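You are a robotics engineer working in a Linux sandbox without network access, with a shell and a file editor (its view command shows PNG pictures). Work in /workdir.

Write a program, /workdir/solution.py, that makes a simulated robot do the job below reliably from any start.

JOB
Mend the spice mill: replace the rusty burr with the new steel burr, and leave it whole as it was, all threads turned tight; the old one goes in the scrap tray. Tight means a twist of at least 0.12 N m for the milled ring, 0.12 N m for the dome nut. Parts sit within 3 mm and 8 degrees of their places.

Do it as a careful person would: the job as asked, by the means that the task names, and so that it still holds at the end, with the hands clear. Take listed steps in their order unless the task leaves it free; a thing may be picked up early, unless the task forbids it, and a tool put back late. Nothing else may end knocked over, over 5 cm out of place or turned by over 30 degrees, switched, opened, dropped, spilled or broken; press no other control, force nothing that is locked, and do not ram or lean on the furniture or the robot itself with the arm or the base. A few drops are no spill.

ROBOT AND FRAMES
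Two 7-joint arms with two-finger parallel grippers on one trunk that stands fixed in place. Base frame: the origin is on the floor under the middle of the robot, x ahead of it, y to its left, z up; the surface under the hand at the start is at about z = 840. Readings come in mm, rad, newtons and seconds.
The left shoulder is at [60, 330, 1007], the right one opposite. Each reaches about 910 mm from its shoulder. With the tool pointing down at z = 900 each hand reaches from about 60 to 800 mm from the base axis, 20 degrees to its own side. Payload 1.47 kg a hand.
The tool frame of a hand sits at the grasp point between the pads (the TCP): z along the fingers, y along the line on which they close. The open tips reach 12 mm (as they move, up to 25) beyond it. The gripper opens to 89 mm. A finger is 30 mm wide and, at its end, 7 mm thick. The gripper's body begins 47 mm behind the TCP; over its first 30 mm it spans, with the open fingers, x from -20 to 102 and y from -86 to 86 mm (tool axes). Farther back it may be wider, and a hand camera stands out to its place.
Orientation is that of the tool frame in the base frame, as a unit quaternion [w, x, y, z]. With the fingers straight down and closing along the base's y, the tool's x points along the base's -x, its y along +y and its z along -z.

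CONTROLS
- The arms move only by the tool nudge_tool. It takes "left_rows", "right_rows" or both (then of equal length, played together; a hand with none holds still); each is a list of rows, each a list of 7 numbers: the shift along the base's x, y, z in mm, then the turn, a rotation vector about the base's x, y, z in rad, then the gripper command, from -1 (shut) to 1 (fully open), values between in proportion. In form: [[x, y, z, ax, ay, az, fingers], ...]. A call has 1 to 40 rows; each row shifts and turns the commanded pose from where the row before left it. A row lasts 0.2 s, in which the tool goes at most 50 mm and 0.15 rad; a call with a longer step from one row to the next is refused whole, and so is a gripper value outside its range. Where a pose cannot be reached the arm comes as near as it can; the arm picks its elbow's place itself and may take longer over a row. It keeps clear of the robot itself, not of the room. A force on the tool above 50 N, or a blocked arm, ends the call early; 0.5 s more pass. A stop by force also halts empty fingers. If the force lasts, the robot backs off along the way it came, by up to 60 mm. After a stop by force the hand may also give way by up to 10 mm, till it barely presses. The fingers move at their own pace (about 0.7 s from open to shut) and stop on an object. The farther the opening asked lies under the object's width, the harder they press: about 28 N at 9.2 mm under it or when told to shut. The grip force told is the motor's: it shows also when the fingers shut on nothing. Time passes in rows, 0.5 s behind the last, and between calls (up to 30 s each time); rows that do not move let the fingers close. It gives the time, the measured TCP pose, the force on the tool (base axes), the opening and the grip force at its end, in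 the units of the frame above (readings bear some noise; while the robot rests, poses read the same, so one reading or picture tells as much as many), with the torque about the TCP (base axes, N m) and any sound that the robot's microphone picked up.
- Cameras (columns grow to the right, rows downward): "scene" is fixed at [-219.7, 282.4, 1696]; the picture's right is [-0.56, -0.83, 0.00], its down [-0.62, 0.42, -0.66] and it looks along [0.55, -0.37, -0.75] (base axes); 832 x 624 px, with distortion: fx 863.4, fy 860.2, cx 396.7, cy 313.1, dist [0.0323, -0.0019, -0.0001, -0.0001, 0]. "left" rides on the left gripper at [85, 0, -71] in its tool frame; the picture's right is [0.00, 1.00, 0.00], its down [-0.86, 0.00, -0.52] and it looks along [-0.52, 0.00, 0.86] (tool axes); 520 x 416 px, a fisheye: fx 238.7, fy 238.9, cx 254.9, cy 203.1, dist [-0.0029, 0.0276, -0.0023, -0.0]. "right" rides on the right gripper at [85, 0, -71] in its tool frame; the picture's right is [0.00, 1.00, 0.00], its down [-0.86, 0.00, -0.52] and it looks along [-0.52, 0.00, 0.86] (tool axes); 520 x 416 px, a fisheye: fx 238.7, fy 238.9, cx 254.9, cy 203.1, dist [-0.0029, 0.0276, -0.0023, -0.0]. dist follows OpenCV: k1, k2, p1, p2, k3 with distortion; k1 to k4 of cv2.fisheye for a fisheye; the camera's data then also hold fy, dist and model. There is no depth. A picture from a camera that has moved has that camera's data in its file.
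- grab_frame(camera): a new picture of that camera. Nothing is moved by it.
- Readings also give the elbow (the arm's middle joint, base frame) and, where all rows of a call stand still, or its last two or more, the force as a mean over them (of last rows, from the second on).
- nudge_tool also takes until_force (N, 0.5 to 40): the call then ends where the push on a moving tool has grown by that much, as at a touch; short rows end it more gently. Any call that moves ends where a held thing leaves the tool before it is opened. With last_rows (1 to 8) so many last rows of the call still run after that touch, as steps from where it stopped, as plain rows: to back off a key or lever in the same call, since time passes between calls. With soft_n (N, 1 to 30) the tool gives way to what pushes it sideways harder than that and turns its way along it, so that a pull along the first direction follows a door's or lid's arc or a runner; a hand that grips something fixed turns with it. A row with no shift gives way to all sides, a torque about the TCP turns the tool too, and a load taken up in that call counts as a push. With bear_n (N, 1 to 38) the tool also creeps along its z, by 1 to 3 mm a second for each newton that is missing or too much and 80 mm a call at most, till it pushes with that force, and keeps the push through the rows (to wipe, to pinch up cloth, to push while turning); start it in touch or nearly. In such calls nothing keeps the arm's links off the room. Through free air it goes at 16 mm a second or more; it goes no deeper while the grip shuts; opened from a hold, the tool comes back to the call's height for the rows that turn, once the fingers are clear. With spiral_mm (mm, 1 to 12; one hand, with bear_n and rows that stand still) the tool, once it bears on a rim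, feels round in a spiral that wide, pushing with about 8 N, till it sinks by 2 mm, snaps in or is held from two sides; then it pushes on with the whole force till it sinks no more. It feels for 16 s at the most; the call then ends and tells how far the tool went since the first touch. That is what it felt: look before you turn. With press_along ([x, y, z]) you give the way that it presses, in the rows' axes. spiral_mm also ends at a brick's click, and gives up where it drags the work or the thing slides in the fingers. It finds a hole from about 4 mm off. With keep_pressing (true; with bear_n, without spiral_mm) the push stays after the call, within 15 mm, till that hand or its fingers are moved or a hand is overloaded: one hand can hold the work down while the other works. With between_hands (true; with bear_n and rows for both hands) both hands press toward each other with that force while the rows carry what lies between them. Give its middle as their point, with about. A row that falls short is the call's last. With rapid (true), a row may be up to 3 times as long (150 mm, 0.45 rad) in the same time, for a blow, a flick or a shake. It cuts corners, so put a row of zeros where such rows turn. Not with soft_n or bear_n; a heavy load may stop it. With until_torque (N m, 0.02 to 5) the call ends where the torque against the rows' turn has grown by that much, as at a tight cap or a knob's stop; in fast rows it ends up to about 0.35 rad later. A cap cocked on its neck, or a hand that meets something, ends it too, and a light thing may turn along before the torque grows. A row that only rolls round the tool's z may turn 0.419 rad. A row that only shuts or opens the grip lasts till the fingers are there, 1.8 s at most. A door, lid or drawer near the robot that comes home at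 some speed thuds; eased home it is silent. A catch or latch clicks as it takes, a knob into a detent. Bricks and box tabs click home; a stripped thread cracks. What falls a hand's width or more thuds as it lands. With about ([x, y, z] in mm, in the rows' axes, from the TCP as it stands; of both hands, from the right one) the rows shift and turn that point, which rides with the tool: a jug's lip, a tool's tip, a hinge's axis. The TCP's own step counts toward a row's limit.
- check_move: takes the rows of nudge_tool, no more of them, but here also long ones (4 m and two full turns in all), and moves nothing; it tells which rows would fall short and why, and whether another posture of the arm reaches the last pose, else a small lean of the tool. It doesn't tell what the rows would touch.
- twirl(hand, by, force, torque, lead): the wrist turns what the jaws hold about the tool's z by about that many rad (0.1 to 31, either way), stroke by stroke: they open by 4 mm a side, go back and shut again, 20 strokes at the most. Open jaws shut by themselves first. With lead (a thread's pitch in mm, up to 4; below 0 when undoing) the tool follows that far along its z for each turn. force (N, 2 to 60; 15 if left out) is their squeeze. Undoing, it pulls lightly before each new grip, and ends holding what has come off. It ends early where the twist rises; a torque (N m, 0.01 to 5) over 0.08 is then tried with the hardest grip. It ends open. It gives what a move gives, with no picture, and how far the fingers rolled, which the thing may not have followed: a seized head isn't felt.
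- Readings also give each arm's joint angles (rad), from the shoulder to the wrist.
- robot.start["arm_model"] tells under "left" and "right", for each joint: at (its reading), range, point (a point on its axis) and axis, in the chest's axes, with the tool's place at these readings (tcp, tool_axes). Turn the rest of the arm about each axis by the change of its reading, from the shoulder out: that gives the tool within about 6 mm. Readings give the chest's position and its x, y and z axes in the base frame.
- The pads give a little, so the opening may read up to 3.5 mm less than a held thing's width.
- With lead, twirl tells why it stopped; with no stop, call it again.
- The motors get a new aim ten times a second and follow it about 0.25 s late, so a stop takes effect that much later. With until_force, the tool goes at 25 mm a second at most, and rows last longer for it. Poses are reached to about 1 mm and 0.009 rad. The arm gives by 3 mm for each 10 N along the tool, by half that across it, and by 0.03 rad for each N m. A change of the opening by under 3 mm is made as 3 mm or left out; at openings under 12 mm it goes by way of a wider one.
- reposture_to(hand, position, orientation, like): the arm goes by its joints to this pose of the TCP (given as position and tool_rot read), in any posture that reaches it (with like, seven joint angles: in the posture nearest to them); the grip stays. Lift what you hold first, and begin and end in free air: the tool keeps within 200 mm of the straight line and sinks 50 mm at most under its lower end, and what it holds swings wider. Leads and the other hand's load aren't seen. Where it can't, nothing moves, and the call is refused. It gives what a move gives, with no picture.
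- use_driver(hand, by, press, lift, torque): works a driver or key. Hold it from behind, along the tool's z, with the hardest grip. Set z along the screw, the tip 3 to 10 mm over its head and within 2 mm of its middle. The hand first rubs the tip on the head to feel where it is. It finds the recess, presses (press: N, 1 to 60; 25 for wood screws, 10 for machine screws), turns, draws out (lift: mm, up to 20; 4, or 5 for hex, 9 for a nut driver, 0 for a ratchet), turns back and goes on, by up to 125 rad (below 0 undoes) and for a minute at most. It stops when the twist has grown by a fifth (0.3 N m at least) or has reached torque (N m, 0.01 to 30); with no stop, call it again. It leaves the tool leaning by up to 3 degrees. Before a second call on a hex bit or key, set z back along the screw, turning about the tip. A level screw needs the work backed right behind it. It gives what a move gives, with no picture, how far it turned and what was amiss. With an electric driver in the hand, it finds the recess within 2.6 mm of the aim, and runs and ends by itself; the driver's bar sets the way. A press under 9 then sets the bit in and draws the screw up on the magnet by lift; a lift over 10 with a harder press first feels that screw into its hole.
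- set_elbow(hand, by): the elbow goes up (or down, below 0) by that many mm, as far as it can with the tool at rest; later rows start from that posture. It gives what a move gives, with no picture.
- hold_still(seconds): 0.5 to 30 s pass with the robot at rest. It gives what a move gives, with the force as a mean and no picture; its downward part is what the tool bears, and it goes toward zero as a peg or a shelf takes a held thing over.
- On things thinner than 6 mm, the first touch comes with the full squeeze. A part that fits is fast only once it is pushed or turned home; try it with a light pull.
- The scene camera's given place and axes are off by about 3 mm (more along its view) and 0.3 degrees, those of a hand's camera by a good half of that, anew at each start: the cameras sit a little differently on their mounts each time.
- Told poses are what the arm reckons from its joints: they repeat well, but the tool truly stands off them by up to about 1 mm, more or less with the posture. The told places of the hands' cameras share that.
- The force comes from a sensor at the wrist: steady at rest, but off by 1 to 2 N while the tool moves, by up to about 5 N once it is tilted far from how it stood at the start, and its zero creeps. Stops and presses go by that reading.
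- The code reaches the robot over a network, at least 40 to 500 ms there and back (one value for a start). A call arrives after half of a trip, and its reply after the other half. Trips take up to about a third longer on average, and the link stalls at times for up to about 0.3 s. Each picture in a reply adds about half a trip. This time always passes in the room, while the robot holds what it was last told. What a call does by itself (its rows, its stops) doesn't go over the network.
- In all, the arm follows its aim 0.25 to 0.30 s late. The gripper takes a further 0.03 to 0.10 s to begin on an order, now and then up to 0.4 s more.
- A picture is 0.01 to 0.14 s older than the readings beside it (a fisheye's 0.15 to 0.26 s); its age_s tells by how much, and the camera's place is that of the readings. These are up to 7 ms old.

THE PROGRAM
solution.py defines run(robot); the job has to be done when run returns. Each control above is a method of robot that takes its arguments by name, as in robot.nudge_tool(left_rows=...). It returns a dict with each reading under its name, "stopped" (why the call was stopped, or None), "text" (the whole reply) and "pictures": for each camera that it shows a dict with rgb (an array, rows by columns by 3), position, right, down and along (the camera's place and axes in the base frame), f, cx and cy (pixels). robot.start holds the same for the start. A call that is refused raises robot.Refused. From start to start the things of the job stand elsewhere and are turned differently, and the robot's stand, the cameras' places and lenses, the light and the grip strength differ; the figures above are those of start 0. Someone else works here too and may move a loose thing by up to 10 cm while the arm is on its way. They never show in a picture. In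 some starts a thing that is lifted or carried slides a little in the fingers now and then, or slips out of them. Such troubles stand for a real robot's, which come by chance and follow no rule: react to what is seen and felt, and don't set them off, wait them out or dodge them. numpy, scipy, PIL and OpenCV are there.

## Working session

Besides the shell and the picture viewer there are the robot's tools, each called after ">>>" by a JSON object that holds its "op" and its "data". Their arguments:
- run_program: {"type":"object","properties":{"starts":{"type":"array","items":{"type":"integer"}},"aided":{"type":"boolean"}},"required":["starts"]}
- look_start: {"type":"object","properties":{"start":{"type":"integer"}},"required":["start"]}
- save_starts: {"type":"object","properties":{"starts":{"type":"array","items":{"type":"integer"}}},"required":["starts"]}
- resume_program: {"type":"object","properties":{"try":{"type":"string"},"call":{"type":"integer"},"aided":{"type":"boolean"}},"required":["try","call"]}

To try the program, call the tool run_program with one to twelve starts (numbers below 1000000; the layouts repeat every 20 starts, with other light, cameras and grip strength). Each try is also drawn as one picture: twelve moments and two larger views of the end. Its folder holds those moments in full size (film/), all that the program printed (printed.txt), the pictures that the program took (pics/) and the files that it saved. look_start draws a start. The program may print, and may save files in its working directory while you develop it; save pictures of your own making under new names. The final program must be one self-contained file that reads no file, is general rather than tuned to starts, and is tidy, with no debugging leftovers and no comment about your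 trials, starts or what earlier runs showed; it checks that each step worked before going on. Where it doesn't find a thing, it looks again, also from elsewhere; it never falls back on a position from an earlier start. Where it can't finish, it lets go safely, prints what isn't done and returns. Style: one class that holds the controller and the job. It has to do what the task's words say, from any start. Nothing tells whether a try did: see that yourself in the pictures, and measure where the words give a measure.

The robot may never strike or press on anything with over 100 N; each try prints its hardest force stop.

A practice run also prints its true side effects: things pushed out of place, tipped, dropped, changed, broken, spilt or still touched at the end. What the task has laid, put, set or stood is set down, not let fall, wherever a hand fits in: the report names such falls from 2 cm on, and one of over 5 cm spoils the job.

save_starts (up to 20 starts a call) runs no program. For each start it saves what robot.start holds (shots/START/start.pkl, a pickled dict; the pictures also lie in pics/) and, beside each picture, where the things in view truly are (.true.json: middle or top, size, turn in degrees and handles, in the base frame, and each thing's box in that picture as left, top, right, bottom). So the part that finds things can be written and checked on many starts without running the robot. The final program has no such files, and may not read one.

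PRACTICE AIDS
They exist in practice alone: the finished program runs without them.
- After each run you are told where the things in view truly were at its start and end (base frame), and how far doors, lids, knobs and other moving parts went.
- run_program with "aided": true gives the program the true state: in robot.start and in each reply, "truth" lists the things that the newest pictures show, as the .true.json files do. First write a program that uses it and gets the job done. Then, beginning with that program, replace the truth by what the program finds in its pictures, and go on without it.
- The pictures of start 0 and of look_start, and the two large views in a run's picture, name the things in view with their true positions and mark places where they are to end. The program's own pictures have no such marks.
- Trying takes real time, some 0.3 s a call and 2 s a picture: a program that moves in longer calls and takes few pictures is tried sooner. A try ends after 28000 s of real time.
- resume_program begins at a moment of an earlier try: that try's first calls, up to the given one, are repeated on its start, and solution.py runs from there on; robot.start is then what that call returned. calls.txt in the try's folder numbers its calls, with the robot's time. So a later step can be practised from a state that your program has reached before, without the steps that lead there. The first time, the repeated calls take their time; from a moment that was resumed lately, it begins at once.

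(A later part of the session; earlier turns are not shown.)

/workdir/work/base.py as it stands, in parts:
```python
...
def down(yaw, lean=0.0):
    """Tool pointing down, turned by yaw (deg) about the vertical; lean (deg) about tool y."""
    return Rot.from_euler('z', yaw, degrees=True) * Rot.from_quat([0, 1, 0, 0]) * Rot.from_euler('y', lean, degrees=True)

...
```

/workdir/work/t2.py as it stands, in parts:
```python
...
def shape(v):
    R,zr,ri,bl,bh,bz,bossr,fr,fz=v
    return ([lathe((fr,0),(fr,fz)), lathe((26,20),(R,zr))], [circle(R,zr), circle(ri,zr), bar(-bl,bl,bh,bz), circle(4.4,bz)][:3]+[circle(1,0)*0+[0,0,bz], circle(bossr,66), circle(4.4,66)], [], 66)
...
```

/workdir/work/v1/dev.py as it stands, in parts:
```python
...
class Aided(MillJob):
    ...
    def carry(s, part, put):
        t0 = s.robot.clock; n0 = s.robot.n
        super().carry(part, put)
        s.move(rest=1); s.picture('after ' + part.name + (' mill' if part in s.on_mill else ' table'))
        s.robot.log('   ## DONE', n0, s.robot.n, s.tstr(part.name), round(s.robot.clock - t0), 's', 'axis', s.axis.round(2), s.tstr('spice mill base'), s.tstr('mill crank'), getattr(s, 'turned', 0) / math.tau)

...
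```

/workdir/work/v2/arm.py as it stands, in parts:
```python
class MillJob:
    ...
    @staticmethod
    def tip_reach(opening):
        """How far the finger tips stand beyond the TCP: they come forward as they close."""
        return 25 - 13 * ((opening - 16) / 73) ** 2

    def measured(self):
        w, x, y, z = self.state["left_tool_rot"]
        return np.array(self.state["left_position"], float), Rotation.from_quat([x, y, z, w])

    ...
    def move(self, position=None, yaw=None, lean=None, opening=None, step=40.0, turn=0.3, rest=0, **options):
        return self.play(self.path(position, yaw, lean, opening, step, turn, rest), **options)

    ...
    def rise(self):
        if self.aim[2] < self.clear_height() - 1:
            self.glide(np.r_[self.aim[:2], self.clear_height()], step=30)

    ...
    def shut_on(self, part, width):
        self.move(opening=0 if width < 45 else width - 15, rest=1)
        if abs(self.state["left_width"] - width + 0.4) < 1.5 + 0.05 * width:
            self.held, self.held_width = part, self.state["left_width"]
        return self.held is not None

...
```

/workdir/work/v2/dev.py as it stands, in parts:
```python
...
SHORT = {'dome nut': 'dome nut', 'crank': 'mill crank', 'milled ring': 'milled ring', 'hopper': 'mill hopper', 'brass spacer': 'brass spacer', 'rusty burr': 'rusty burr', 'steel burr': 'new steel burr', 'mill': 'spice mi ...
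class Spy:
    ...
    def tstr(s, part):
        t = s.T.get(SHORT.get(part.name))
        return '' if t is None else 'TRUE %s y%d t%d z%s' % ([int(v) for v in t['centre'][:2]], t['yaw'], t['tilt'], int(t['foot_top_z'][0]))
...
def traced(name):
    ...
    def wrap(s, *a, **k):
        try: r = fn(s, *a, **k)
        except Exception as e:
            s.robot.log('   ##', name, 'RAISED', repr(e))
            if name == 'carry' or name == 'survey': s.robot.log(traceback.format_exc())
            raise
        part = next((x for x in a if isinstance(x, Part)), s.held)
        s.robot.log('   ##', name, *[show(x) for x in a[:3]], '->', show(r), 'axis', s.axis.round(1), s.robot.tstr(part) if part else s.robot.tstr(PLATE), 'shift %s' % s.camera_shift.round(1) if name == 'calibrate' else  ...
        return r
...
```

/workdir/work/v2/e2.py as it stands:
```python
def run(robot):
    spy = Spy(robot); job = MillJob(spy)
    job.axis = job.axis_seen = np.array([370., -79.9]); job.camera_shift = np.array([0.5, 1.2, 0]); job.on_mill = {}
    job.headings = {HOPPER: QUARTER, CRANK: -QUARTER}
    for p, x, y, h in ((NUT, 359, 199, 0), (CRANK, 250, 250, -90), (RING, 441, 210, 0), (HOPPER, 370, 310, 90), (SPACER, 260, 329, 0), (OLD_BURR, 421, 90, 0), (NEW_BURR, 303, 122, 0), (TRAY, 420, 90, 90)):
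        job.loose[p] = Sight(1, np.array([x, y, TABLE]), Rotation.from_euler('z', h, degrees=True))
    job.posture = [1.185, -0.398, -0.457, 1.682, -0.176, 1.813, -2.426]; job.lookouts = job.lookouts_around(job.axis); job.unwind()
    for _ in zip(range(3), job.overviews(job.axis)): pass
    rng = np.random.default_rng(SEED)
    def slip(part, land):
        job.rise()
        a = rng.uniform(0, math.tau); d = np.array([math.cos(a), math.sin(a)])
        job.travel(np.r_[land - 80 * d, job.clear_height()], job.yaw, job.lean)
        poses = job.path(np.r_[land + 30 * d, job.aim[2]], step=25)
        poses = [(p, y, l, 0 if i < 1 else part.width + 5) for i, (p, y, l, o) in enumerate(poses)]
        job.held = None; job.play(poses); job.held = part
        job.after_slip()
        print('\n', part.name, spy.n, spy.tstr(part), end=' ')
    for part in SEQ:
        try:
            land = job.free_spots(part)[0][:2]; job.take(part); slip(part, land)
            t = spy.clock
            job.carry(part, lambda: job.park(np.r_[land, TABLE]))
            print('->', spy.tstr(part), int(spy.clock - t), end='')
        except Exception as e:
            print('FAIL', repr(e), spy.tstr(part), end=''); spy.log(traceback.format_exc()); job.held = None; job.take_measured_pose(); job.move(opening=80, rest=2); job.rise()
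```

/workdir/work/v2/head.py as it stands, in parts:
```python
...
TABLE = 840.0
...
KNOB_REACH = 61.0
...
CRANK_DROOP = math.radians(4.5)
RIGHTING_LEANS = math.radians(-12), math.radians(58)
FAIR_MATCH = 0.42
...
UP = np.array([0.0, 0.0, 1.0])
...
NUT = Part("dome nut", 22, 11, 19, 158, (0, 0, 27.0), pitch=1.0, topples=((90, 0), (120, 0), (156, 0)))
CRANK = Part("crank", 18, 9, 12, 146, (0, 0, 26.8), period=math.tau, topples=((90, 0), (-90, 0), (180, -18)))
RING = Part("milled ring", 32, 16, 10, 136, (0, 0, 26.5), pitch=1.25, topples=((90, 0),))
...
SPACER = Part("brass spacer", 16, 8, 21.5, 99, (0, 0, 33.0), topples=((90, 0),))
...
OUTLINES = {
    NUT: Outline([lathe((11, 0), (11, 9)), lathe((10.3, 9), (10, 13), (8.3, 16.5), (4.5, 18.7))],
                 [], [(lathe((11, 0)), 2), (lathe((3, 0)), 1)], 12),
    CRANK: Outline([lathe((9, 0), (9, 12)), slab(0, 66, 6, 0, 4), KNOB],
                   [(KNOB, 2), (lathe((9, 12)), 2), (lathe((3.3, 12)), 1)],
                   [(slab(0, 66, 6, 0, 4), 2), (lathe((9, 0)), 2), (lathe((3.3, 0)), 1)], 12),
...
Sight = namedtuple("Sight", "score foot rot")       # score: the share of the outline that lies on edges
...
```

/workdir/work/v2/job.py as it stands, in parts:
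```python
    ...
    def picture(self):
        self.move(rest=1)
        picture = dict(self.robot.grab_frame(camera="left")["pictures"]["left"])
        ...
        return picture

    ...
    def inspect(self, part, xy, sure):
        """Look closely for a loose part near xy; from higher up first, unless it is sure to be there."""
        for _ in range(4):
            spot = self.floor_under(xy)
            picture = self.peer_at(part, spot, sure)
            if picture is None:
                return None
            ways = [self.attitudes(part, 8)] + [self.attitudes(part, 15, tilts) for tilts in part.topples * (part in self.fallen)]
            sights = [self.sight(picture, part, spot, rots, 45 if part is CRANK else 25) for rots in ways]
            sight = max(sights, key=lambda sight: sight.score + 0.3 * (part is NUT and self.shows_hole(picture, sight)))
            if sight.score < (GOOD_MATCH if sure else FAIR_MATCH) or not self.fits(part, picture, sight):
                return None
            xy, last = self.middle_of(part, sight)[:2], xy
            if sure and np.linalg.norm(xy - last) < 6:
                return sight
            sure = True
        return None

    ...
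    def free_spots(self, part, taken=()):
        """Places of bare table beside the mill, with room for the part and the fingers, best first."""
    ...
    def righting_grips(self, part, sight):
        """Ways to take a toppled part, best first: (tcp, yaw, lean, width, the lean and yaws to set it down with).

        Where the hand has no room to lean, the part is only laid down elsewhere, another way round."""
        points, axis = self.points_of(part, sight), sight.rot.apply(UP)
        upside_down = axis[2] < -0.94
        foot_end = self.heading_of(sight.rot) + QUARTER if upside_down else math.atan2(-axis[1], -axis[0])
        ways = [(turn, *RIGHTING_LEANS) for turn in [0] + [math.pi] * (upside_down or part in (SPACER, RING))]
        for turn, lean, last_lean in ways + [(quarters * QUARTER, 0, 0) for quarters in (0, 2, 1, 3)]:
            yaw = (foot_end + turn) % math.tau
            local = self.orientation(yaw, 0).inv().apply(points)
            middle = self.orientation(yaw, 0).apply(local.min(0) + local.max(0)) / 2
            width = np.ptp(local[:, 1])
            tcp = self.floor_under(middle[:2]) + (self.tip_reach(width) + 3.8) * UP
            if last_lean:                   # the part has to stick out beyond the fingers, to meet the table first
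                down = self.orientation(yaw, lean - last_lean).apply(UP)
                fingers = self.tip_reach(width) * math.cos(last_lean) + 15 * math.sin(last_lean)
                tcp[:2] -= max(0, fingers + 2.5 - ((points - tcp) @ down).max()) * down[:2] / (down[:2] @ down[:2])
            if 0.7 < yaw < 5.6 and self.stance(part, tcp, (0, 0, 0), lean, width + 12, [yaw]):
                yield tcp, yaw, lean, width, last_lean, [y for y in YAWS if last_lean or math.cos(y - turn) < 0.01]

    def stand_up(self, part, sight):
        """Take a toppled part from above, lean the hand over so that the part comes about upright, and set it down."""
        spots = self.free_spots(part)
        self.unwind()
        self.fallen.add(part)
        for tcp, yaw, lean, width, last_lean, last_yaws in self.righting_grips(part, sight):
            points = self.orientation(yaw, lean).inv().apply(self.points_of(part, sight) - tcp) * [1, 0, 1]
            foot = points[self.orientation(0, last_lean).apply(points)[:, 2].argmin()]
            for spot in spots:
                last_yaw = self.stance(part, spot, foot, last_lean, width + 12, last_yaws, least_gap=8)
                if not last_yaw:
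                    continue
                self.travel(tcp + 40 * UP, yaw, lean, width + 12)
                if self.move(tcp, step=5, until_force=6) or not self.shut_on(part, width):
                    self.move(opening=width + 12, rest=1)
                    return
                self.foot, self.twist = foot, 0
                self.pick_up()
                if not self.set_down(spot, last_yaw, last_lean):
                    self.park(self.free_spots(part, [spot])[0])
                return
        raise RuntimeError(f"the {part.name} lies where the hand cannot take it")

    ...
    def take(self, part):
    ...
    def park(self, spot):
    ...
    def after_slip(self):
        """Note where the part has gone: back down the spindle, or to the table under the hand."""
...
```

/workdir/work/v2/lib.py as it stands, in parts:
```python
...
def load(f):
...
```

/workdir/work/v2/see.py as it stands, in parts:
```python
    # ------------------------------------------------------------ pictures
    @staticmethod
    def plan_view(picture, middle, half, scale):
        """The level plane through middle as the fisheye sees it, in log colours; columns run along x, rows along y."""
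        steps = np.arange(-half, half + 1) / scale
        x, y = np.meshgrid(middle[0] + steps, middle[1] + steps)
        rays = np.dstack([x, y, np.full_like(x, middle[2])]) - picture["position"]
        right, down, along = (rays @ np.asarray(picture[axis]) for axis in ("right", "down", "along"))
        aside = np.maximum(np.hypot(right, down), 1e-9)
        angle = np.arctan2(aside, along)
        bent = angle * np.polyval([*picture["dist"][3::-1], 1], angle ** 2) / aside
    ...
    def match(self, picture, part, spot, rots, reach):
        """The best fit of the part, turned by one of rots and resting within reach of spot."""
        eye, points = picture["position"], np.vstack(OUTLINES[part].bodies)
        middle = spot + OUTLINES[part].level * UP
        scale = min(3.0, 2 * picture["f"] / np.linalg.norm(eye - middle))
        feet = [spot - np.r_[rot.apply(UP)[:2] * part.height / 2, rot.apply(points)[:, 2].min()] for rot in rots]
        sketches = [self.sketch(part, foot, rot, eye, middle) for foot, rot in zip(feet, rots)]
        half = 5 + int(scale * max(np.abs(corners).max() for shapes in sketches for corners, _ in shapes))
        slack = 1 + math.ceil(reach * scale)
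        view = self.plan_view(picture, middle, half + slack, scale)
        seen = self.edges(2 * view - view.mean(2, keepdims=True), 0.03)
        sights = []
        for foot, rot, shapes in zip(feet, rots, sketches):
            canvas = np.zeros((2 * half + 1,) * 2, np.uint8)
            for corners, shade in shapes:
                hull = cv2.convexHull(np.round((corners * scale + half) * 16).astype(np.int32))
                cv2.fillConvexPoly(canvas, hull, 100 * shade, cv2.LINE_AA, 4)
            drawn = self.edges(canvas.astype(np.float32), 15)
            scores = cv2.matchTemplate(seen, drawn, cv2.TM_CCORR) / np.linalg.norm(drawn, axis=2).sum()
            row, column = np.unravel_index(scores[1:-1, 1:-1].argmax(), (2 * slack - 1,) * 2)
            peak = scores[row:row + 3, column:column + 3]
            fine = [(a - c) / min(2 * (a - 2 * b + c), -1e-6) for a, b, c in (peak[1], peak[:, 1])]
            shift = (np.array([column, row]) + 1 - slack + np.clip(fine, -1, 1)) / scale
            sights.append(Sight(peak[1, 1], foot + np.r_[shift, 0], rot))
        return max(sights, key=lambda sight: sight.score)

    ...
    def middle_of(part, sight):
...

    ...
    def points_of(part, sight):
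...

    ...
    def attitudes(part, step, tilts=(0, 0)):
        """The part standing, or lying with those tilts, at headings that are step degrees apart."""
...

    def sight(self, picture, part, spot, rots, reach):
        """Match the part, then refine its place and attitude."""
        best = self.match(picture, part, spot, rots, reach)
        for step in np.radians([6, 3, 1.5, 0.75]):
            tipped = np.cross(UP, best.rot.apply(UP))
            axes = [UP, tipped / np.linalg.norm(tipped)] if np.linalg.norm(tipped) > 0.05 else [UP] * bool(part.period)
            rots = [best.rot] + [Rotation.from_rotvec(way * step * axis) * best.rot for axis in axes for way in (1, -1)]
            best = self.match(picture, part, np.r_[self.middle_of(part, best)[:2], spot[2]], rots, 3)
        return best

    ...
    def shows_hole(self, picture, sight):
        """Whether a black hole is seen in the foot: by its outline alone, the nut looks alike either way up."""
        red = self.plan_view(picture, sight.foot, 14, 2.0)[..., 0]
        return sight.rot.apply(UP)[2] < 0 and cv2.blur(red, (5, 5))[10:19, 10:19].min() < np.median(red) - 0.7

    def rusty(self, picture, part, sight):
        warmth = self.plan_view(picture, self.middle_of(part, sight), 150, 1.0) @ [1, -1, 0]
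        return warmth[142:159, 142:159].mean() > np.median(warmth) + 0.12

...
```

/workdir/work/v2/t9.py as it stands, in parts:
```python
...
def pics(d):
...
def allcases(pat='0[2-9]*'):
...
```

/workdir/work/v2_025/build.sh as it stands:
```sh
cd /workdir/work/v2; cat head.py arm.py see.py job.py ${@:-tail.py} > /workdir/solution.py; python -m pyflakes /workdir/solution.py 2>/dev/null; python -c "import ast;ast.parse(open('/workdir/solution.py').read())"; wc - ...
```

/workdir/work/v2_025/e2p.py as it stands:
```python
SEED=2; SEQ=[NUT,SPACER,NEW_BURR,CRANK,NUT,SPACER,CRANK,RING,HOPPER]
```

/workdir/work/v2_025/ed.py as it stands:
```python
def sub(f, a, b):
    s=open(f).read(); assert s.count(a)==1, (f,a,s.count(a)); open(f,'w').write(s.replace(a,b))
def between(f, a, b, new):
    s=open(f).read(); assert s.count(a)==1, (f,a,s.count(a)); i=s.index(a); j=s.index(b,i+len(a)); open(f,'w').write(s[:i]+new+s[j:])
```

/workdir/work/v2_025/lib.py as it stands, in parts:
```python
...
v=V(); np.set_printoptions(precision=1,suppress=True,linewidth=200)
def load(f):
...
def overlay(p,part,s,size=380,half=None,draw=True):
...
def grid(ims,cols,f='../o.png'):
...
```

```bash
cd /workdir/work/v2; cat > e.py <<'EOF'
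from ed import *
sub('see.py', '''    @staticmethod
    def sketch(part, foot, rot, eye, middle):
        """The part's outline as (corners, shade) in the plane through middle, seen from eye."""
        outline = OUTLINES[part]
        facing = rot.apply(UP) @ (eye - foot) / np.linalg.norm(eye - foot)
''', '''    @staticmethod
    def facing(foot, rot, eye):
        """1 where a part's top is turned to the eye, -1 where its foot is."""
        return rot.apply(UP) @ (eye - foot) / np.linalg.norm(eye - foot)

    def sketch(self, part, foot, rot, eye, middle):
        """The part's outline as (corners, shade) in the plane through middle, seen from eye."""
        outline, facing = OUTLINES[part], self.facing(foot, rot, eye)
''')
between('see.py', '        return sight.rot.apply(UP)[2] < 0 and cv2.blur', '    def rusty', '''        dark = cv2.blur(red, (5, 5))[10:19, 10:19].min() < np.median(red) - 0.8
        return dark and self.facing(sight.foot, sight.rot, picture["position"]) < -0.25

    def attitude_in(self, picture, part, spot, fallen):
        """The sight of a part near the spot: standing, or lying in any of its ways if it may have fallen."""
        ways = [self.attitudes(part, 8)]
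        for tilts in part.topples * fallen:
            rots = self.attitudes(part, 15, tilts)
            ways += [rots[first:first + 6] for first in range(0, len(rots), 6)]
        sights = [self.sight(picture, part, spot, rots, 45 if part is CRANK else 25) for rots in ways]
        return max(sights, key=lambda sight: sight.score + 0.3 * (part is NUT and self.shows_hole(picture, sight)))

''')
between('job.py', '            ways = [self.attitudes(part, 8)]', '            if sight.score < (GOOD', '''            sight = self.attitude_in(picture, part, spot, part in self.fallen)
''')
EOF
python e.py; cat > t11.py <<'EOF'
from t9 import *
seen={}
for part,p,T,tcp,n in [c for c in allcases() if c[0].topples]:
    k=(part.name,n.split('/')[0] if part is NUT or T[2] else 0,T[2]//10,tcp[2]>960); seen[k]=seen.get(k,0)+1
    if seen[k]>2: continue
    spot=np.r_[T[0][:2],844. if T[3][0]>842 and T[2]<5 else 840.]
    t=time.time(); s=v.attitude_in(p,part,spot,True); tl=round(math.degrees(math.acos(np.clip(s.rot.apply(UP)[2],-1,1))))
    if T[2] or tl: print(part.name,n,T[2],int(tcp[2]),'-> %.2f t%d'%(s.score,tl),'ax',round(math.degrees(math.atan2(*s.rot.apply(UP)[1::-1]))),(v.points_of(part,s).min(0)+v.points_of(part,s).max(0))[:2]/2-T[0][:2],'%.1fs'%(time.time()-t))
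EOF
python t11.py
```

```text
dome nut 25.25/50 156 989 -> 0.82 t154 ax -15 [-0.6  0.4] 0.7s
dome nut 25.25/54 156 923 -> 0.78 t153 ax -8 [-0.7  0.1] 1.0s
brass spacer 25.25/103 90 992 -> 0.74 t88 ax 132 [2.2 0.7] 0.3s
brass spacer 25.25/107 90 927 -> 0.70 t88 ax 135 [ 1.6 -0.3] 0.6s
steel burr 25.25/150 107 998 -> 0.52 t98 ax -14 [2.2 2.6] 0.4s
steel burr 25.25/156 107 934 -> 0.56 t103 ax -15 [-0.7  2.8] 0.6s
dome nut 25.25/186 90 987 -> 0.35 t83 ax 153 [-7.4 -7.9] 0.7s
brass spacer 25.25/244 90 926 -> 0.61 t87 ax 149 [ 0.8 -2.5] 0.4s
brass spacer 25.25/254 90 991 -> 0.73 t90 ax 134 [2.  0.5] 0.3s
dome nut 25.25/310 90 980 -> 0.32 t84 ax 155 [-7.1 -7.8] 0.7s
milled ring 25.25/316 90 980 -> 0.72 t90 ax -30 [1.8 1.2] 0.3s
crank 26.27/392 78 915 -> 0.71 t87 ax -29 [-5.5 -0.2] 10.8s
crank 26.27/396 78 915 -> 0.65 t85 ax -29 [-5.6  0. ] 11.1s
crank 26.27/416 78 981 -> 0.77 t87 ax -20 [-6.3 -0.9] 6.2s
crank 26.27/442 78 981 -> 0.77 t89 ax -11 [-3.1 -0.8] 6.7s
dome nut 26.30/709 156 922 -> 0.73 t153 ax -29 [-3.2 -2.7] 1.0s
dome nut 26.30/734 121 988 -> 0.71 t110 ax -122 [1.1 0.1] 0.7s
dome nut 26.30/738 121 923 -> 0.57 t119 ax -121 [ 0.9 -0.8] 1.0s
brass spacer 26.36/360 90 990 -> 0.76 t90 ax 129 [-0.2  1.7] 0.3s
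brass spacer 26.36/364 90 990 -> 0.77 t90 ax 128 [-0.  2.] 0.3s
```

```bash
cd /workdir/work/v2; cat > t12.py <<'EOF'
from t9 import *
ims=[]
for part,p,T,tcp,n in allcases():
    if n in ('26.27/392','26.27/396','26.27/416','25.25/186','25.25/156','25.25/316') and part.topples:
        spot=np.r_[T[0][:2],840.]
        s=v.attitude_in(p,part,spot,True); ims.append(overlay(p,part,s,330,half=55)); print(n,s.rot.as_euler('xyz',degrees=True),T)
grid(ims,3)
EOF
python t12.py
```

```text
25.25/156 [103.2   0.   75. ] [[278.0, 255.0, 853.0], -67.0, 107, [827.0, 878.0]]
25.25/186 [  82.5    0.  -117. ] [[562.0, 114.0, 851.0], 75.0, 90, [837.0, 864.0]]
25.25/316 [90.  0. 60.] [[378.0, 256.0, 856.0], 58.0, 90, [834.0, 877.0]]
26.27/392 [ -87.     0.  -119.3] [[433.0, 259.0, 851.0], -120.0, 78, [834.0, 867.0]]
26.27/396 [ -85.5    0.  -119.3] [[433.0, 259.0, 851.0], -120.0, 78, [834.0, 867.0]]
26.27/416 [ -87.    -0.  -110.2] [[442.0, 288.0, 851.0], -111.0, 78, [834.0, 867.0]]
```

View /workdir/work/o.png

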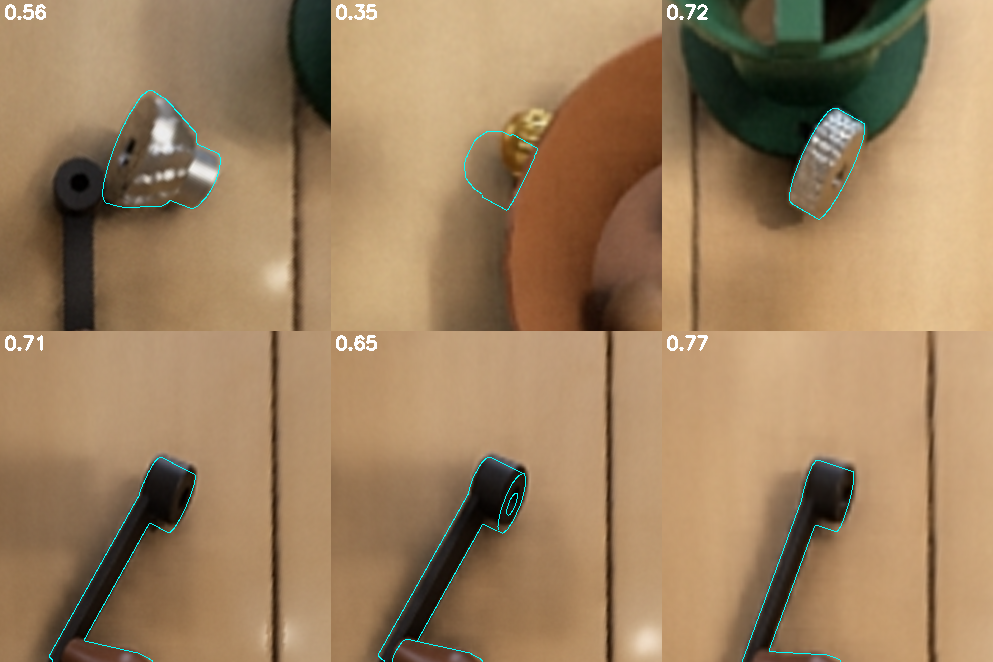

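```bash
cd /workdir/work/v2; cat > e.py <<'EOF'
from ed import *
sub('head.py', 'topples=((90, 0), (-90, 0), (180, -18))', 'topples=((83, 0), (-83, 0), (180, -18))')
sub('e2.py', '''        try:
            land =''', '''        job.deadline = spy.clock + 500
        try:
            land =''')
sub('e2.py', '''job.move(opening=80, rest=2); job.rise()''', '''job.deadline = spy.clock + 500; job.move(opening=80, rest=2); job.rise()
            job.loose[part] = Sight(0.0, np.r_[spy.T[SHORT[part.name]]['centre'][:2], TABLE], Rotation.identity()); job.fallen.add(part)''')
sub('e2.py', '''            t = spy.clock
            job.carry(part, lambda: job.park(np.r_[land, TABLE]))
            print('->', spy.tstr(part), int(spy.clock - t), end='')''', '''            t = spy.clock
            job.take(part); print('took', spy.tstr(part), end=' '); job.park(np.r_[land, TABLE])
            print('->', int(spy.clock - t), end='')''')
EOF
python e.py; echo 'SEED=3; SEQ=[CRANK,CRANK,NUT,CRANK,SPACER,NEW_BURR,CRANK,RING,NUT]' > e2p.py; sh build.sh dev.py e2.py e2p.py
```

```text
1052 /workdir/solution.py
```

>>> {"op": "resume_program", "data": {"try": "020_start25", "call": 222, "aided": true}}

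```text
start 25: the program ran to its end; ended at 2403 s after 1018 calls; force stops 0; side effects: none; picture: runs/027_start25/film.png
truly, at the start (base frame, mm): new steel burr middle [303.0, 122.0, 854.0], turned -179.0 degrees; brass spacer middle [370.0, -80.0, 950.0], turned -90.0 degrees; mill hopper middle [370.0, -80.0, 943.0], turned -90.0 degrees; mill crank middle [370.0, -113.0, 1002.0], turned -90.0 degrees; milled ring middle [370.0, -80.0, 981.0], turned -90.0 degrees; dome nut middle [370.0, -80.0, 1007.0], turned -90.0 degrees; rusty burr middle [370.0, -80.0, 924.0], turned -90.0 degrees; scrap top [420.0, 90.0, 844.0], turned -90.0 degrees; spice mill base middle [370.0, -80.0, 923.0], turned -90.0 degrees; scrap tray middle [420.0, 90.0, 851.0], turned -90.0 degrees; walnut middle [602.0, 52.0, 857.0], turned -166.0 degrees; spice mill leaflet middle [313.0, -372.0, 840.0], turned -89.0 degrees; walnut middle [630.0, 103.0, 857.0], turned 86.0 degrees; nut bowl middle [630.0, 70.0, 859.0], turned 90.0 degrees; walnut middle [645.0, 61.0, 859.0], turned -31.0 degrees; orange half middle [600.0, 335.0, 871.0], turned 90.0 degrees
truly, at the end (base frame, mm): new steel burr middle [359.0, 189.0, 854.0], turned -98.0 degrees; brass spacer middle [481.0, 374.0, 848.0], turned 180.0 degrees; mill hopper middle [370.0, 310.0, 873.0], turned -90.0 degrees; mill crank middle [283.0, 252.0, 851.0], turned -34.0 degrees; milled ring middle [290.0, 130.0, 845.0], turned 109.0 degrees; dome nut middle [430.0, 221.0, 850.0], turned -179.0 degrees; rusty burr middle [420.0, 90.0, 858.0], turned -90.0 degrees; scrap top [420.0, 90.0, 844.0], turned -90.0 degrees; scrap tray middle [420.0, 90.0, 851.0], turned -90.0 degrees; orange half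 middle [600.0, 335.0, 871.0], turned 90.0 degrees; walnut middle [630.0, 103.0, 857.0], turned 86.0 degrees; fruit board middle [600.0, 380.0, 847.0], turned 94.0 degrees; walnut middle [602.0, 52.0, 857.0], turned -166.0 degrees; nut bowl middle [630.0, 70.0, 859.0], turned 90.0 degrees; orange half middle [600.0, 425.0, 871.0], turned 90.0 degrees; walnut middle [645.0, 61.0, 859.0], turned -31.0 degrees
FAIL InterruptedError('the crank slipped out of the fingers') TRUE [283, 252] y-34 t78 z834FAIL RuntimeError('the crank is not to be seen') TRUE [283, 252] y-34 t78 z834
 dome nut 218 TRUE [303, 376] y172 t90 z838 took TRUE [479, 370] y-100 t0 z860 -> 82FAIL RuntimeError('the time is up') TRUE [283, 252] y-34 t78 z834
 brass spacer 558 TRUE [368, 154] y-79 t90 z839 FAIL InterruptedError('the brass spacer slipped out of the fingers') TRUE [481, 374] y180 t90 z837
 steel burr 644 TRUE [355, 209] y-144 t107 z827 took TRUE [274, 137] y-98 t0 z860 -> 81FAIL RuntimeError('the time is up') TRUE [283, 252] y-34 t78 z834
 milled ring 915 TRUE [317, 146] y79 t0 z840 took TRUE [318, 147] y79 t0 z860 -> 48
 dome nut 982 TRUE [425, 192] y-179 t0 z840 took TRUE [425, 192] y-179 t0 z860 -> 39
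```

```bash
cd /workdir/runs; f=027_start25/log.txt; n=$(grep -n '## grip crank' $f | sed -n 1p | cut -d: -f1); sed -n "$((n-2)),$((n+62))p" $f | grep -v 'stance\|rise<\|unwind\|^  File\|^    [a-z~^]' | cut -c1-200
```

```text
26 428.3 grip<take p 249.2 248.6 866.1 F -0.3 0.1 -0.5 tz 0.0 w 31.9 q 0.5 -1.08 
27 429.6 shut_on<grip p 249.1 248.6 866.1 F -0.2 0.2 -0.1 tz -0.02 w 18.0 q 0.5 -1.08 
   ## grip crank S(0.72 [249.6 248.7 840. ] h-89.5 t0) [1.58] -> True axis [370.  -79.9] TRUE [250, 217] y-89 t0 z840 
28 430.8 pick_up<take p 249.7 248.4 887.0 F -0.6 0.6 -0.7 tz -0.01 w 18.0 q 0.5 -1.08 
Traceback (most recent call last):
InterruptedError: the crank slipped out of the fingers

30 433.7 run<<module> p 249.4 248.6 995.9 F -0.4 0.2 -0.4 tz -0.01 w 78.3 q 0.52 -1.07 
33 436.5 travel<overviews p 350.4 270.0 1139.4 F 0.0 0.6 -0.4 tz -0.01 w 88.9 q 0.53 -1.22 
34 437.6 overviews<free_spots p 349.9 269.9 1139.4 F -0.2 0.6 -0.3 tz -0.01 w 88.9 q 0.53 -1.22 
35 437.6 PIC 5 overviews<free_spots<run
   ## free_spots crank -> [[480.  390.1 840. ] [500.  210.1 840. ]] axis [370.  -79.9] TRUE [283, 252] y-34 t78 z834 
37 439.2 travel<peer_at p 282.9 252.1 1055.3 F -0.4 0.6 -0.2 tz -0.02 w 88.9 q 0.52 -1.12 
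38 440.3 travel<peer_at p 283.1 252.1 982.4 F 0.0 0.7 0.0 tz -0.01 w 88.9 q 0.51 -1.12 
39 441.3 peer_at<inspect p 283.1 252.1 982.3 F 0.0 0.7 -0.1 tz -0.01 w 88.9 q 0.51 -1.12 
40 441.3 PIC 6 peer_at<inspect<find
43 450.1 travel<peer_at p 250.7 258.1 1054.4 F -0.1 0.7 0.0 tz -0.01 w 88.9 q 0.52 -1.1 
44 451.6 travel<peer_at p 250.3 258.7 917.0 F -0.4 0.6 0.2 tz -0.02 w 88.9 q 0.5 -1.1 
45 452.6 peer_at<inspect p 250.3 258.7 917.1 F -0.1 0.5 0.1 tz -0.01 w 88.9 q 0.5 -1.1 
46 452.6 PIC 7 peer_at<inspect<find
   ## inspect crank [283. 252.] False -> None axis [370.  -79.9] TRUE [283, 252] y-34 t78 z834 
49 467.9 travel<overviews p 350.4 270.1 1139.7 F 0.0 0.1 -0.8 tz -0.01 w 88.9 q 0.53 -1.23 
50 469.0 overviews<leads p 350.0 270.1 1139.4 F -0.1 0.2 -0.4 tz -0.01 w 88.9 q 0.53 -1.23 
51 469.0 PIC 8 overviews<leads<find
   ## news_in pic pic [350.  270.1] -> [[290.  232.1]] axis [370.  -79.9] TRUE [370, -80] y-90 t0 z840 
53 470.6 travel<peer_at p 289.9 231.7 1053.9 F -0.2 0.1 -0.2 tz -0.01 w 88.9 q 0.54 -1.09 
54 471.7 travel<peer_at p 290.4 231.7 981.5 F 0.0 0.8 0.1 tz 0.0 w 88.9 q 0.53 -1.09 
55 472.8 peer_at<inspect p 290.4 231.7 981.8 F 0.0 0.6 -0.1 tz -0.01 w 88.9 q 0.53 -1.09 
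56 472.8 PIC 9 peer_at<inspect<find
59 482.4 travel<peer_at p 252.6 261.0 1054.1 F -0.1 0.7 -0.4 tz -0.01 w 88.9 q 0.52 -1.11 
60 483.9 travel<peer_at p 253.1 261.3 916.9 F -0.1 0.7 -0.3 tz -0.01 w 88.9 q 0.49 -1.11 
61 484.9 peer_at<inspect p 252.7 261.1 917.0 F -0.1 0.6 -0.2 tz -0.01 w 88.9 q 0.49 -1.11 
62 484.9 PIC 10 peer_at<inspect<find
   ## inspect crank [290.  232.1] False -> None axis [370.  -79.9] TRUE [283, 252] y-34 t78 z834 
   ## scan pic crank [350.  270.1 840. ] -> [S(0.47 [375.2 332.5 840. ] h-90.0 t0) S(0.45 [250.5 262.  840. ] h-45.0 t0) S(0.43 [467.7  72.6 840. ] h111.8 t0) S(0.41 [175.9 272.2 840. ] h88.5 t0)] axi
64 504.8 travel<peer_at p 250.3 261.8 982.4 F 0.6 0.2 0.0 tz -0.02 w 88.9 q 0.51 -1.11 
65 505.8 peer_at<inspect p 250.4 261.7 982.1 F 0.0 0.3 -0.6 tz -0.01 w 88.9 q 0.51 -1.11 
66 505.8 PIC 11 peer_at<inspect<find
```

```bash
cd /workdir/work/v2; cat > t12.py <<'EOF'
from t9 import *
ims=[]
P=pics('/workdir/runs/027_start25')
for i,xy in ((6,(283,252)),(7,(250.3,258.7)),(10,(252.7,261.1))):
    p=load(P[i][1]); s=v.attitude_in(p,CRANK,np.r_[xy,840.],True); print(i,s.score,s.foot,s.rot.as_euler('xyz',degrees=True))
    s2=s._replace(foot=s.foot)
    mid=np.r_[283,252,850.]
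    sh=v.sketch(CRANK,s.foot,s.rot,p['position'],mid); size=420; sc=size/2/70
    im=np.clip(np.exp(v.plan_view(p,mid,size//2,sc))-25,0,255).astype(np.uint8)
    cv=np.zeros(im.shape[:2],np.uint8)
    for c,shade in sh: cv2.fillConvexPoly(cv,cv2.convexHull(np.round((c*sc+size//2)*16).astype(np.int32)),100*shade,8,4)
    im[cv2.Canny(cv,40,80)>0]=(0,255,255); ims.append(im[::-1].copy())
grid(ims,3)
EOF
python t12.py; f=../../runs/027_start25/log.txt; n=$(grep -n '## stand_up brass' $f | sed -n 1p | cut -d: -f1); sed -n "$((n-16)),$((n+12))p" $f | grep -v 'rise<\|unwind\|^  File\|^    [a-z~^]' | cut -c1-200
```

```text
6 0.5915286 [248.7 254.  850.1] [-89.   0. -33.]
7 0.41846174 [246.1 248.5 848.7] [-74.    0.  -29.3]
10 0.42536092 [245.5 248.8 848.9] [-81.5   0.  -29.3]
   ## stance brass spacer [368.6 154.  868.8] [0 0 0] -> None axis [370.  -79.9] TRUE [368, 154] y-79 t90 z839 
   ## stance brass spacer [368.6 154.  868.7] [0 0 0] -> 4.90 axis [370.  -79.9] TRUE [368, 154] y-79 t90 z839 
   ## stance brass spacer [480.  360.1 840. ] [-0.  -0.  28.7] -> 3.14 axis [370.  -79.9] TRUE [368, 154] y-79 t90 z839 
584 1590.5 travel<stand_up p 367.9 154.5 1054.7 F -0.4 0.9 -0.9 tz -0.01 w 33.7 q 0.13 2.14 
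585 1592.0 travel<stand_up p 367.3 154.4 908.5 F -0.5 0.7 -0.1 tz -0.01 w 33.7 q 0.16 2.15 
586 1594.2 stand_up<take p 367.6 154.3 867.9 F -1.2 0.3 -0.2 tz 0.0 w 33.7 q 0.15 2.17 
587 1595.5 shut_on<stand_up p 367.5 154.3 868.0 F -0.7 0.6 0.1 tz 0.0 w 21.6 q 0.15 2.17 
588 1596.8 pick_up<stand_up p 367.0 154.5 888.3 F -0.7 0.9 -0.4 tz -0.01 w 21.6 q 0.15 2.16 
590 1602.1 travel<set_down p 480.0 361.2 1054.9 F -0.9 0.8 -0.6 tz 0.0 w 21.6 q 0.2 -0.04 
591 1604.1 travel<set_down p 479.2 361.4 901.7 F -1.0 0.7 -0.8 tz 0.0 w 21.6 q 0.19 -0.06 
592 1605.6 set_down<stand_up p 479.0 361.4 883.2 F -0.9 0.7 -0.2 tz 0.0 w 21.6 q 0.18 -0.07 
593 1608.4 set_down<stand_up p 479.4 361.3 868.2 F -1.1 0.3 -0.2 tz 0.0 w 21.6 q 0.18 -0.07 stopped in row 10: FORCE
594 1609.4 release<set_down p 479.4 361.4 868.1 F -0.9 0.2 -0.6 tz 0.0 w 34.1 q 0.18 -0.07 
595 1610.5 set_down<stand_up p 479.1 361.5 907.9 F -0.8 0.5 -0.5 tz 0.0 w 34.1 q 0.18 -0.05 
   ## set_down [480.  360.1 840. ] 3.14 0 -> True axis [370.  -79.9] TRUE [370, -80] y-90 t0 z840 
   ## stand_up brass spacer S(0.70 [358.1 152.1 848. ] h100.5 t89) -> None axis [370.  -79.9] TRUE [479, 361] y-180 t90 z838 
   ## stance brass spacer [479.3 361.2 840. ] [0 0 151.50] -> 1.57 axis [370.  -79.9] TRUE [479, 361] y-180 t90 z838 
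600 1619.3 travel<peer_at p 479.8 361.7 1054.9 F -0.3 0.4 -0.5 tz 0.0 w 88.4 q 0.99 -1.41 
601 1620.3 travel<peer_at p 479.4 361.9 991.5 F -1.1 0.5 -0.5 tz 0.0 w 88.4 q 0.98 -1.41 
602 1621.4 peer_at<inspect p 479.3 361.5 991.8 F -1.1 0.5 -0.3 tz 0.0 w 88.4 q 0.98 -1.41 
603 1621.4 PIC 88 peer_at<inspect<find
   ## stance brass spacer [479.  360.7 840. ] [0 0 86.50] -> 1.57 axis [370.  -79.9] TRUE [479, 361] y-180 t90 z838 
605 1623.3 travel<peer_at p 478.5 361.9 926.2 F -1.0 0.4 -0.2 tz 0.0 w 88.4 q 1.03 -1.45 
606 1624.3 peer_at<inspect p 478.7 361.9 926.5 F -0.9 0.6 -0.1 tz 0.0 w 88.4 q 1.03 -1.44 
607 1624.3 PIC 89 peer_at<inspect<find
```

View /workdir/work/o.png

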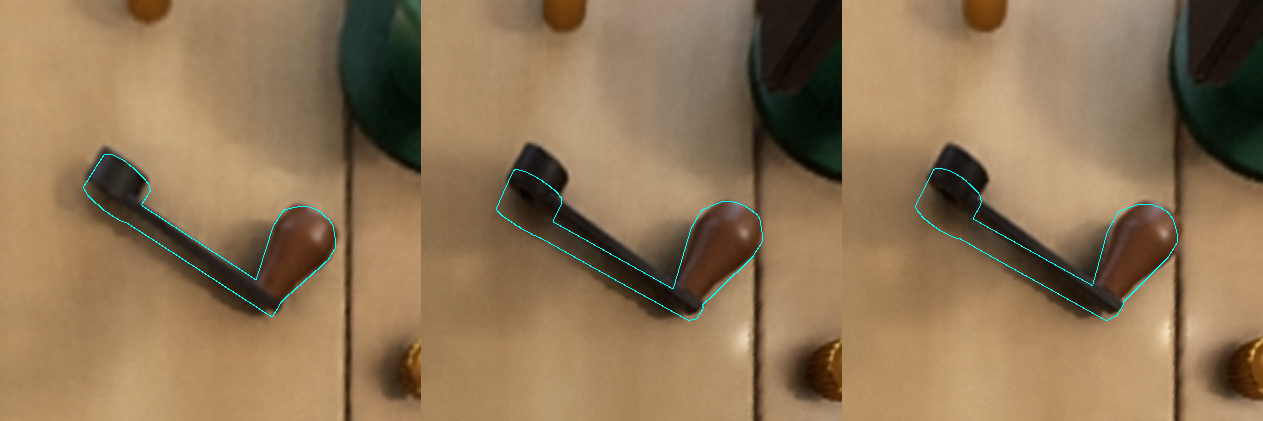

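```bash
cd /workdir/work/v2; f=../../runs/027_start25/log.txt; n=$(grep -n '## stand_up brass' $f | sed -n 1p | cut -d: -f1); sed -n "$((n+13)),$((n+45))p" $f | grep -v 'rise<\|unwind\|^  File\|^    [a-z~^]' | cut -c1-200; cat > e.py <<'EOF'
from ed import *
sub('head.py', 'topples=((83, 0), (-83, 0), (180, -18))', 'topples=((78, 2), (-78, 2), (180, -18))')
sub('see.py', 'scale = min(3.0, 2 * picture["f"] / np.linalg.norm(eye - middle))', 'scale = min(3.0, 2 * picture["f"] / np.linalg.norm(eye - middle), 75 / reach)')
sub('see.py', '''            best = self.match(picture, part, np.r_[self.middle_of(part, best)[:2], spot[2]], rots, 3)
''', '''            reach = 3 + KNOB_REACH * step * (part is CRANK)
            best = self.match(picture, part, np.r_[self.middle_of(part, best)[:2], spot[2]], rots, reach)
''')
sub('see.py', '''            rots = self.attitudes(part, 15, tilts)
            ways += [rots[first:first + 6] for first in range(0, len(rots), 6)]
''', '''            rots = self.attitudes(part, 6 if part is CRANK else 15, tilts)
            ways += [rots[first:first + 6] for first in range(0, len(rots), 6)] if part is NUT else [rots]
''')
EOF
python e.py; python t12.py; python t11.py | grep -v 'nut\|spacer'
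```

```text
   ## inspect brass spacer [479.3 361.2] False -> S(0.70 [479.1 350.5 848. ] h180.0 t88) axis [370.  -79.9] TRUE [479, 361] y-180 t90 z838 
   ## locate brass spacer -> S(0.70 [479.1 350.5 848. ] h180.0 t88) axis [370.  -79.9] TRUE [479, 361] y-180 t90 z838 
610 1628.8 travel<overviews p 348.9 271.4 1140.4 F -0.6 0.6 -0.6 tz 0.0 w 88.4 q 0.91 -1.04 
611 1629.8 overviews<free_spots p 349.4 271.2 1140.1 F -1.0 0.5 -0.4 tz 0.0 w 88.4 q 0.91 -1.04 
612 1629.8 PIC 90 overviews<free_spots<stand_up
   ## free_spots brass spacer -> [[360.  190.1 840. ] [290.  390.1 840. ] [290.  180.1 840. ] [500.  120.1 840. ]] axis [370.  -79.9] TRUE [479, 361] y-180 t90 z838 
   ## stance brass spacer [479.1 370.5 868.8] [0 0 0] -> 4.71 axis [370.  -79.9] TRUE [479, 361] y-180 t90 z838 
   ## stance brass spacer [360.  190.1 840. ] [-13.4   0.   32.3] -> 3.93 axis [370.  -79.9] TRUE [479, 361] y-180 t90 z838 
615 1635.8 travel<stand_up p 479.7 372.1 1055.5 F -1.0 0.3 -0.6 tz 0.05 w 27.9 q 0.28 1.39 
616 1637.4 travel<stand_up p 478.8 371.9 909.6 F -0.8 0.2 -0.7 tz 0.04 w 27.9 q 0.26 1.25 
617 1639.7 stand_up<take p 479.4 371.3 869.8 F -0.9 0.0 -0.6 tz 0.05 w 27.9 q 0.26 1.19 
618 1641.2 shut_on<stand_up p 479.3 371.3 869.6 F -0.8 0.3 -0.4 tz 0.04 w 15.6 q 0.26 1.19 
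619 1642.4 pick_up<stand_up p 479.5 371.7 889.7 F -0.3 0.4 -1.0 tz 0.02 w 15.6 q 0.26 1.23 
   ## set_down RAISED InterruptedError('the brass spacer slipped out of the fingers')
   ## stand_up RAISED InterruptedError('the brass spacer slipped out of the fingers')
Traceback (most recent call last):
6 0.74283946 [249.9 257.3 848.7] [-75.    2.  -35.1]
7 0.66218853 [249.  257.  848.6] [-72.    1.9 -35. ]
10 0.6579459 [248.8 257.2 848.6] [-72.    1.9 -35. ]
steel burr 25.25/150 107 998 -> 0.52 t98 ax -14 [2.2 2.6] 0.2s
steel burr 25.25/156 107 934 -> 0.56 t103 ax -15 [-0.7  2.8] 0.4s
milled ring 25.25/316 90 980 -> 0.72 t90 ax -30 [1.8 1.2] 0.2s
crank 26.27/392 78 915 -> 0.69 t84 ax -30 [-5.6  0.1] 6.3s
crank 26.27/396 78 915 -> 0.67 t84 ax -30 [-5.5  0.2] 7.1s
crank 26.27/416 78 981 -> 0.79 t86 ax -21 [-6.3 -0.8] 4.8s
crank 26.27/442 78 981 -> 0.79 t85 ax -11 [-3.3 -0.8] 5.5s
crank 27.25/40 78 981 -> 0.74 t75 ax 54 [ 0.6 -6.9] 4.4s
crank 27.25/46 78 916 -> 0.66 t72 ax 54 [-0.4 -7.2] 6.0s
crank 27.25/56 78 981 -> 0.77 t72 ax 54 [ 1.  -7.4] 4.5s
crank 27.25/62 78 916 -> 0.66 t72 ax 54 [-0.6 -7.1] 6.4s
steel burr 27.25/663 107 932 -> 0.62 t107 ax -61 [-3.2  2.8] 0.5s
```

View /workdir/work/o.png

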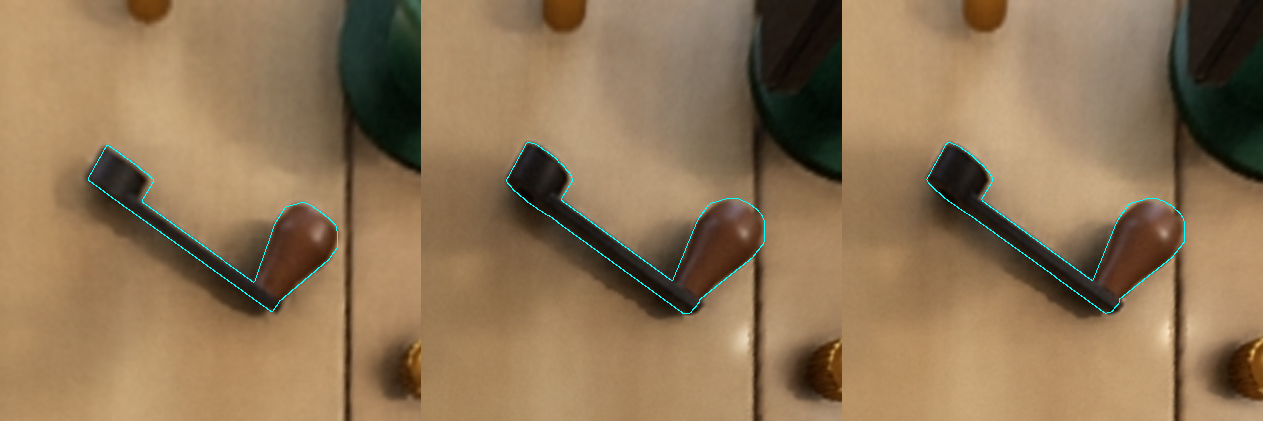

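```bash
cd /workdir/work/v2; cat > e.py <<'EOF'
from ed import *
sub('head.py', 'math.radians(-12), math.radians(58)', 'math.radians(-8), math.radians(58)')
between('arm.py', '''    def tip_reach(opening):''', '    def measured', '''    def tip_depth(opening, lean):
        """How far the fingers reach under the TCP: their tips come forward as they close."""
        return (25 - 13 * ((opening - 16) / 73) ** 2) * math.cos(lean) + 15 * abs(math.sin(lean))

''')
sub('job.py', '(self.tip_reach(width) + 3.8) * UP', '(self.tip_depth(width, lean) + 0.3) * UP')
sub('job.py', '''                fingers = self.tip_reach(width) * math.cos(last_lean) + 15 * math.sin(last_lean)
                tcp[:2] -= max(0, fingers + 2.5 - ((points - tcp) @ down).max()) * down[:2] / (down[:2] @ down[:2])
''', '''                lack = max(self.tip_depth(width, last_lean) + 2.5, 24) - ((points - tcp) @ down).max()
                tcp[:2] -= max(0, lack) * down[:2] / (down[:2] @ down[:2])
''')
sub('job.py', '''                if self.move(tcp, step=5, until_force=6) or not self.shut_on(part, width):
''', '''                self.move(tcp, step=4, until_force=4)
                if self.measured()[0][2] > tcp[2] + 3 or not self.shut_on(part, width):
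''')
between('e2.py', '''            land =''', '        except Exception', '''            land = job.free_spots(part)[0][:2]
            try:
                job.take(part); slip(part, land)
            except InterruptedError:
                job.after_slip(); print('\\n REAL', part.name, spy.n, spy.tstr(part), end=' ')
            t = spy.clock
            job.carry(part, lambda: print('took', spy.tstr(part), end=' ') or job.park(np.r_[land, TABLE]))
            print('->', int(spy.clock - t), end='')
''')
sub('e2.py', 'spy.clock + 500\n        try', 'spy.clock + 350\n        try')
EOF
python e.py; echo 'SEED=4; SEQ=[CRANK,CRANK,SPACER,CRANK,NUT,CRANK,SPACER,CRANK]' > e2p.py; sh build.sh dev.py e2.py e2p.py
```

```text
1058 /workdir/solution.py
```

>>> {"op": "resume_program", "data": {"try": "020_start25", "call": 222, "aided": true}}

```text
start 25: the program ran to its end; ended at 839 s after 350 calls; force stops 0; side effects: none; picture: runs/028_start25/film.png
truly, at the start (base frame, mm): new steel burr middle [303.0, 122.0, 854.0], turned -179.0 degrees; brass spacer middle [370.0, -80.0, 950.0], turned -90.0 degrees; mill hopper middle [370.0, -80.0, 943.0], turned -90.0 degrees; mill crank middle [370.0, -113.0, 1002.0], turned -90.0 degrees; milled ring middle [370.0, -80.0, 981.0], turned -90.0 degrees; dome nut middle [370.0, -80.0, 1007.0], turned -90.0 degrees; rusty burr middle [370.0, -80.0, 924.0], turned -90.0 degrees; scrap top [420.0, 90.0, 844.0], turned -90.0 degrees; spice mill base middle [370.0, -80.0, 923.0], turned -90.0 degrees; scrap tray middle [420.0, 90.0, 851.0], turned -90.0 degrees; walnut middle [602.0, 52.0, 857.0], turned -166.0 degrees; spice mill leaflet middle [313.0, -372.0, 840.0], turned -89.0 degrees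; walnut middle [630.0, 103.0, 857.0], turned 86.0 degrees; nut bowl middle [630.0, 70.0, 859.0], turned 90.0 degrees; walnut middle [645.0, 61.0, 859.0], turned -31.0 degrees; orange half middle [600.0, 335.0, 871.0], turned 90.0 degrees
truly, at the end (base frame, mm): 

 crank 35 TRUE [471, 436] y89 t162 z819 FAIL TypeError("can't multiply sequence by non-int of type 'numpy.bool'") TRUE [472, 436] y88 t162 z819FAIL TypeError("can't multiply sequence by non-int of type 'numpy.bool'") TRUE [472, 436] y88 t162 z819
 brass spacer 117 TRUE [198, 228] y-88 t90 z840 took TRUE [279, 221] y-63 t0 z860 -> 67FAIL TypeError("can't multiply sequence by non-int of type 'numpy.bool'") TRUE [472, 436] y88 t162 z819
 REAL dome nut 227 TRUE [331, 197] y5 t0 z840 took TRUE [331, 197] y5 t0 z861 -> 33FAIL TypeError("can't multiply sequence by non-int of type 'numpy.bool'") TRUE [472, 436] y88 t162 z819
 brass spacer 298 TRUE [276, 228] y176 t180 z840 took TRUE [275, 227] y176 t180 z861 -> 31FAIL TypeError("can't multiply sequence by non-int of type 'numpy.bool'") TRUE [472, 436] y88 t162 z819
```

```bash
cd /workdir/work/v2; cat > e.py <<'EOF'
from ed import *
sub('job.py', '''        ways = [(turn, *RIGHTING_LEANS) for turn in [0] + [math.pi] * (upside_down or part in (SPACER, RING))]
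''', '''        turns = (0, math.pi) if upside_down or part in (SPACER, RING) else (0,)
        ways = [(turn, *RIGHTING_LEANS) for turn in turns]
''')
EOF
python e.py; echo 'SEED=4; SEQ=[CRANK,CRANK,CRANK,NUT,CRANK,SPACER,CRANK]' > e2p.py; sh build.sh dev.py e2.py e2p.py
```

```text
1059 /workdir/solution.py
```

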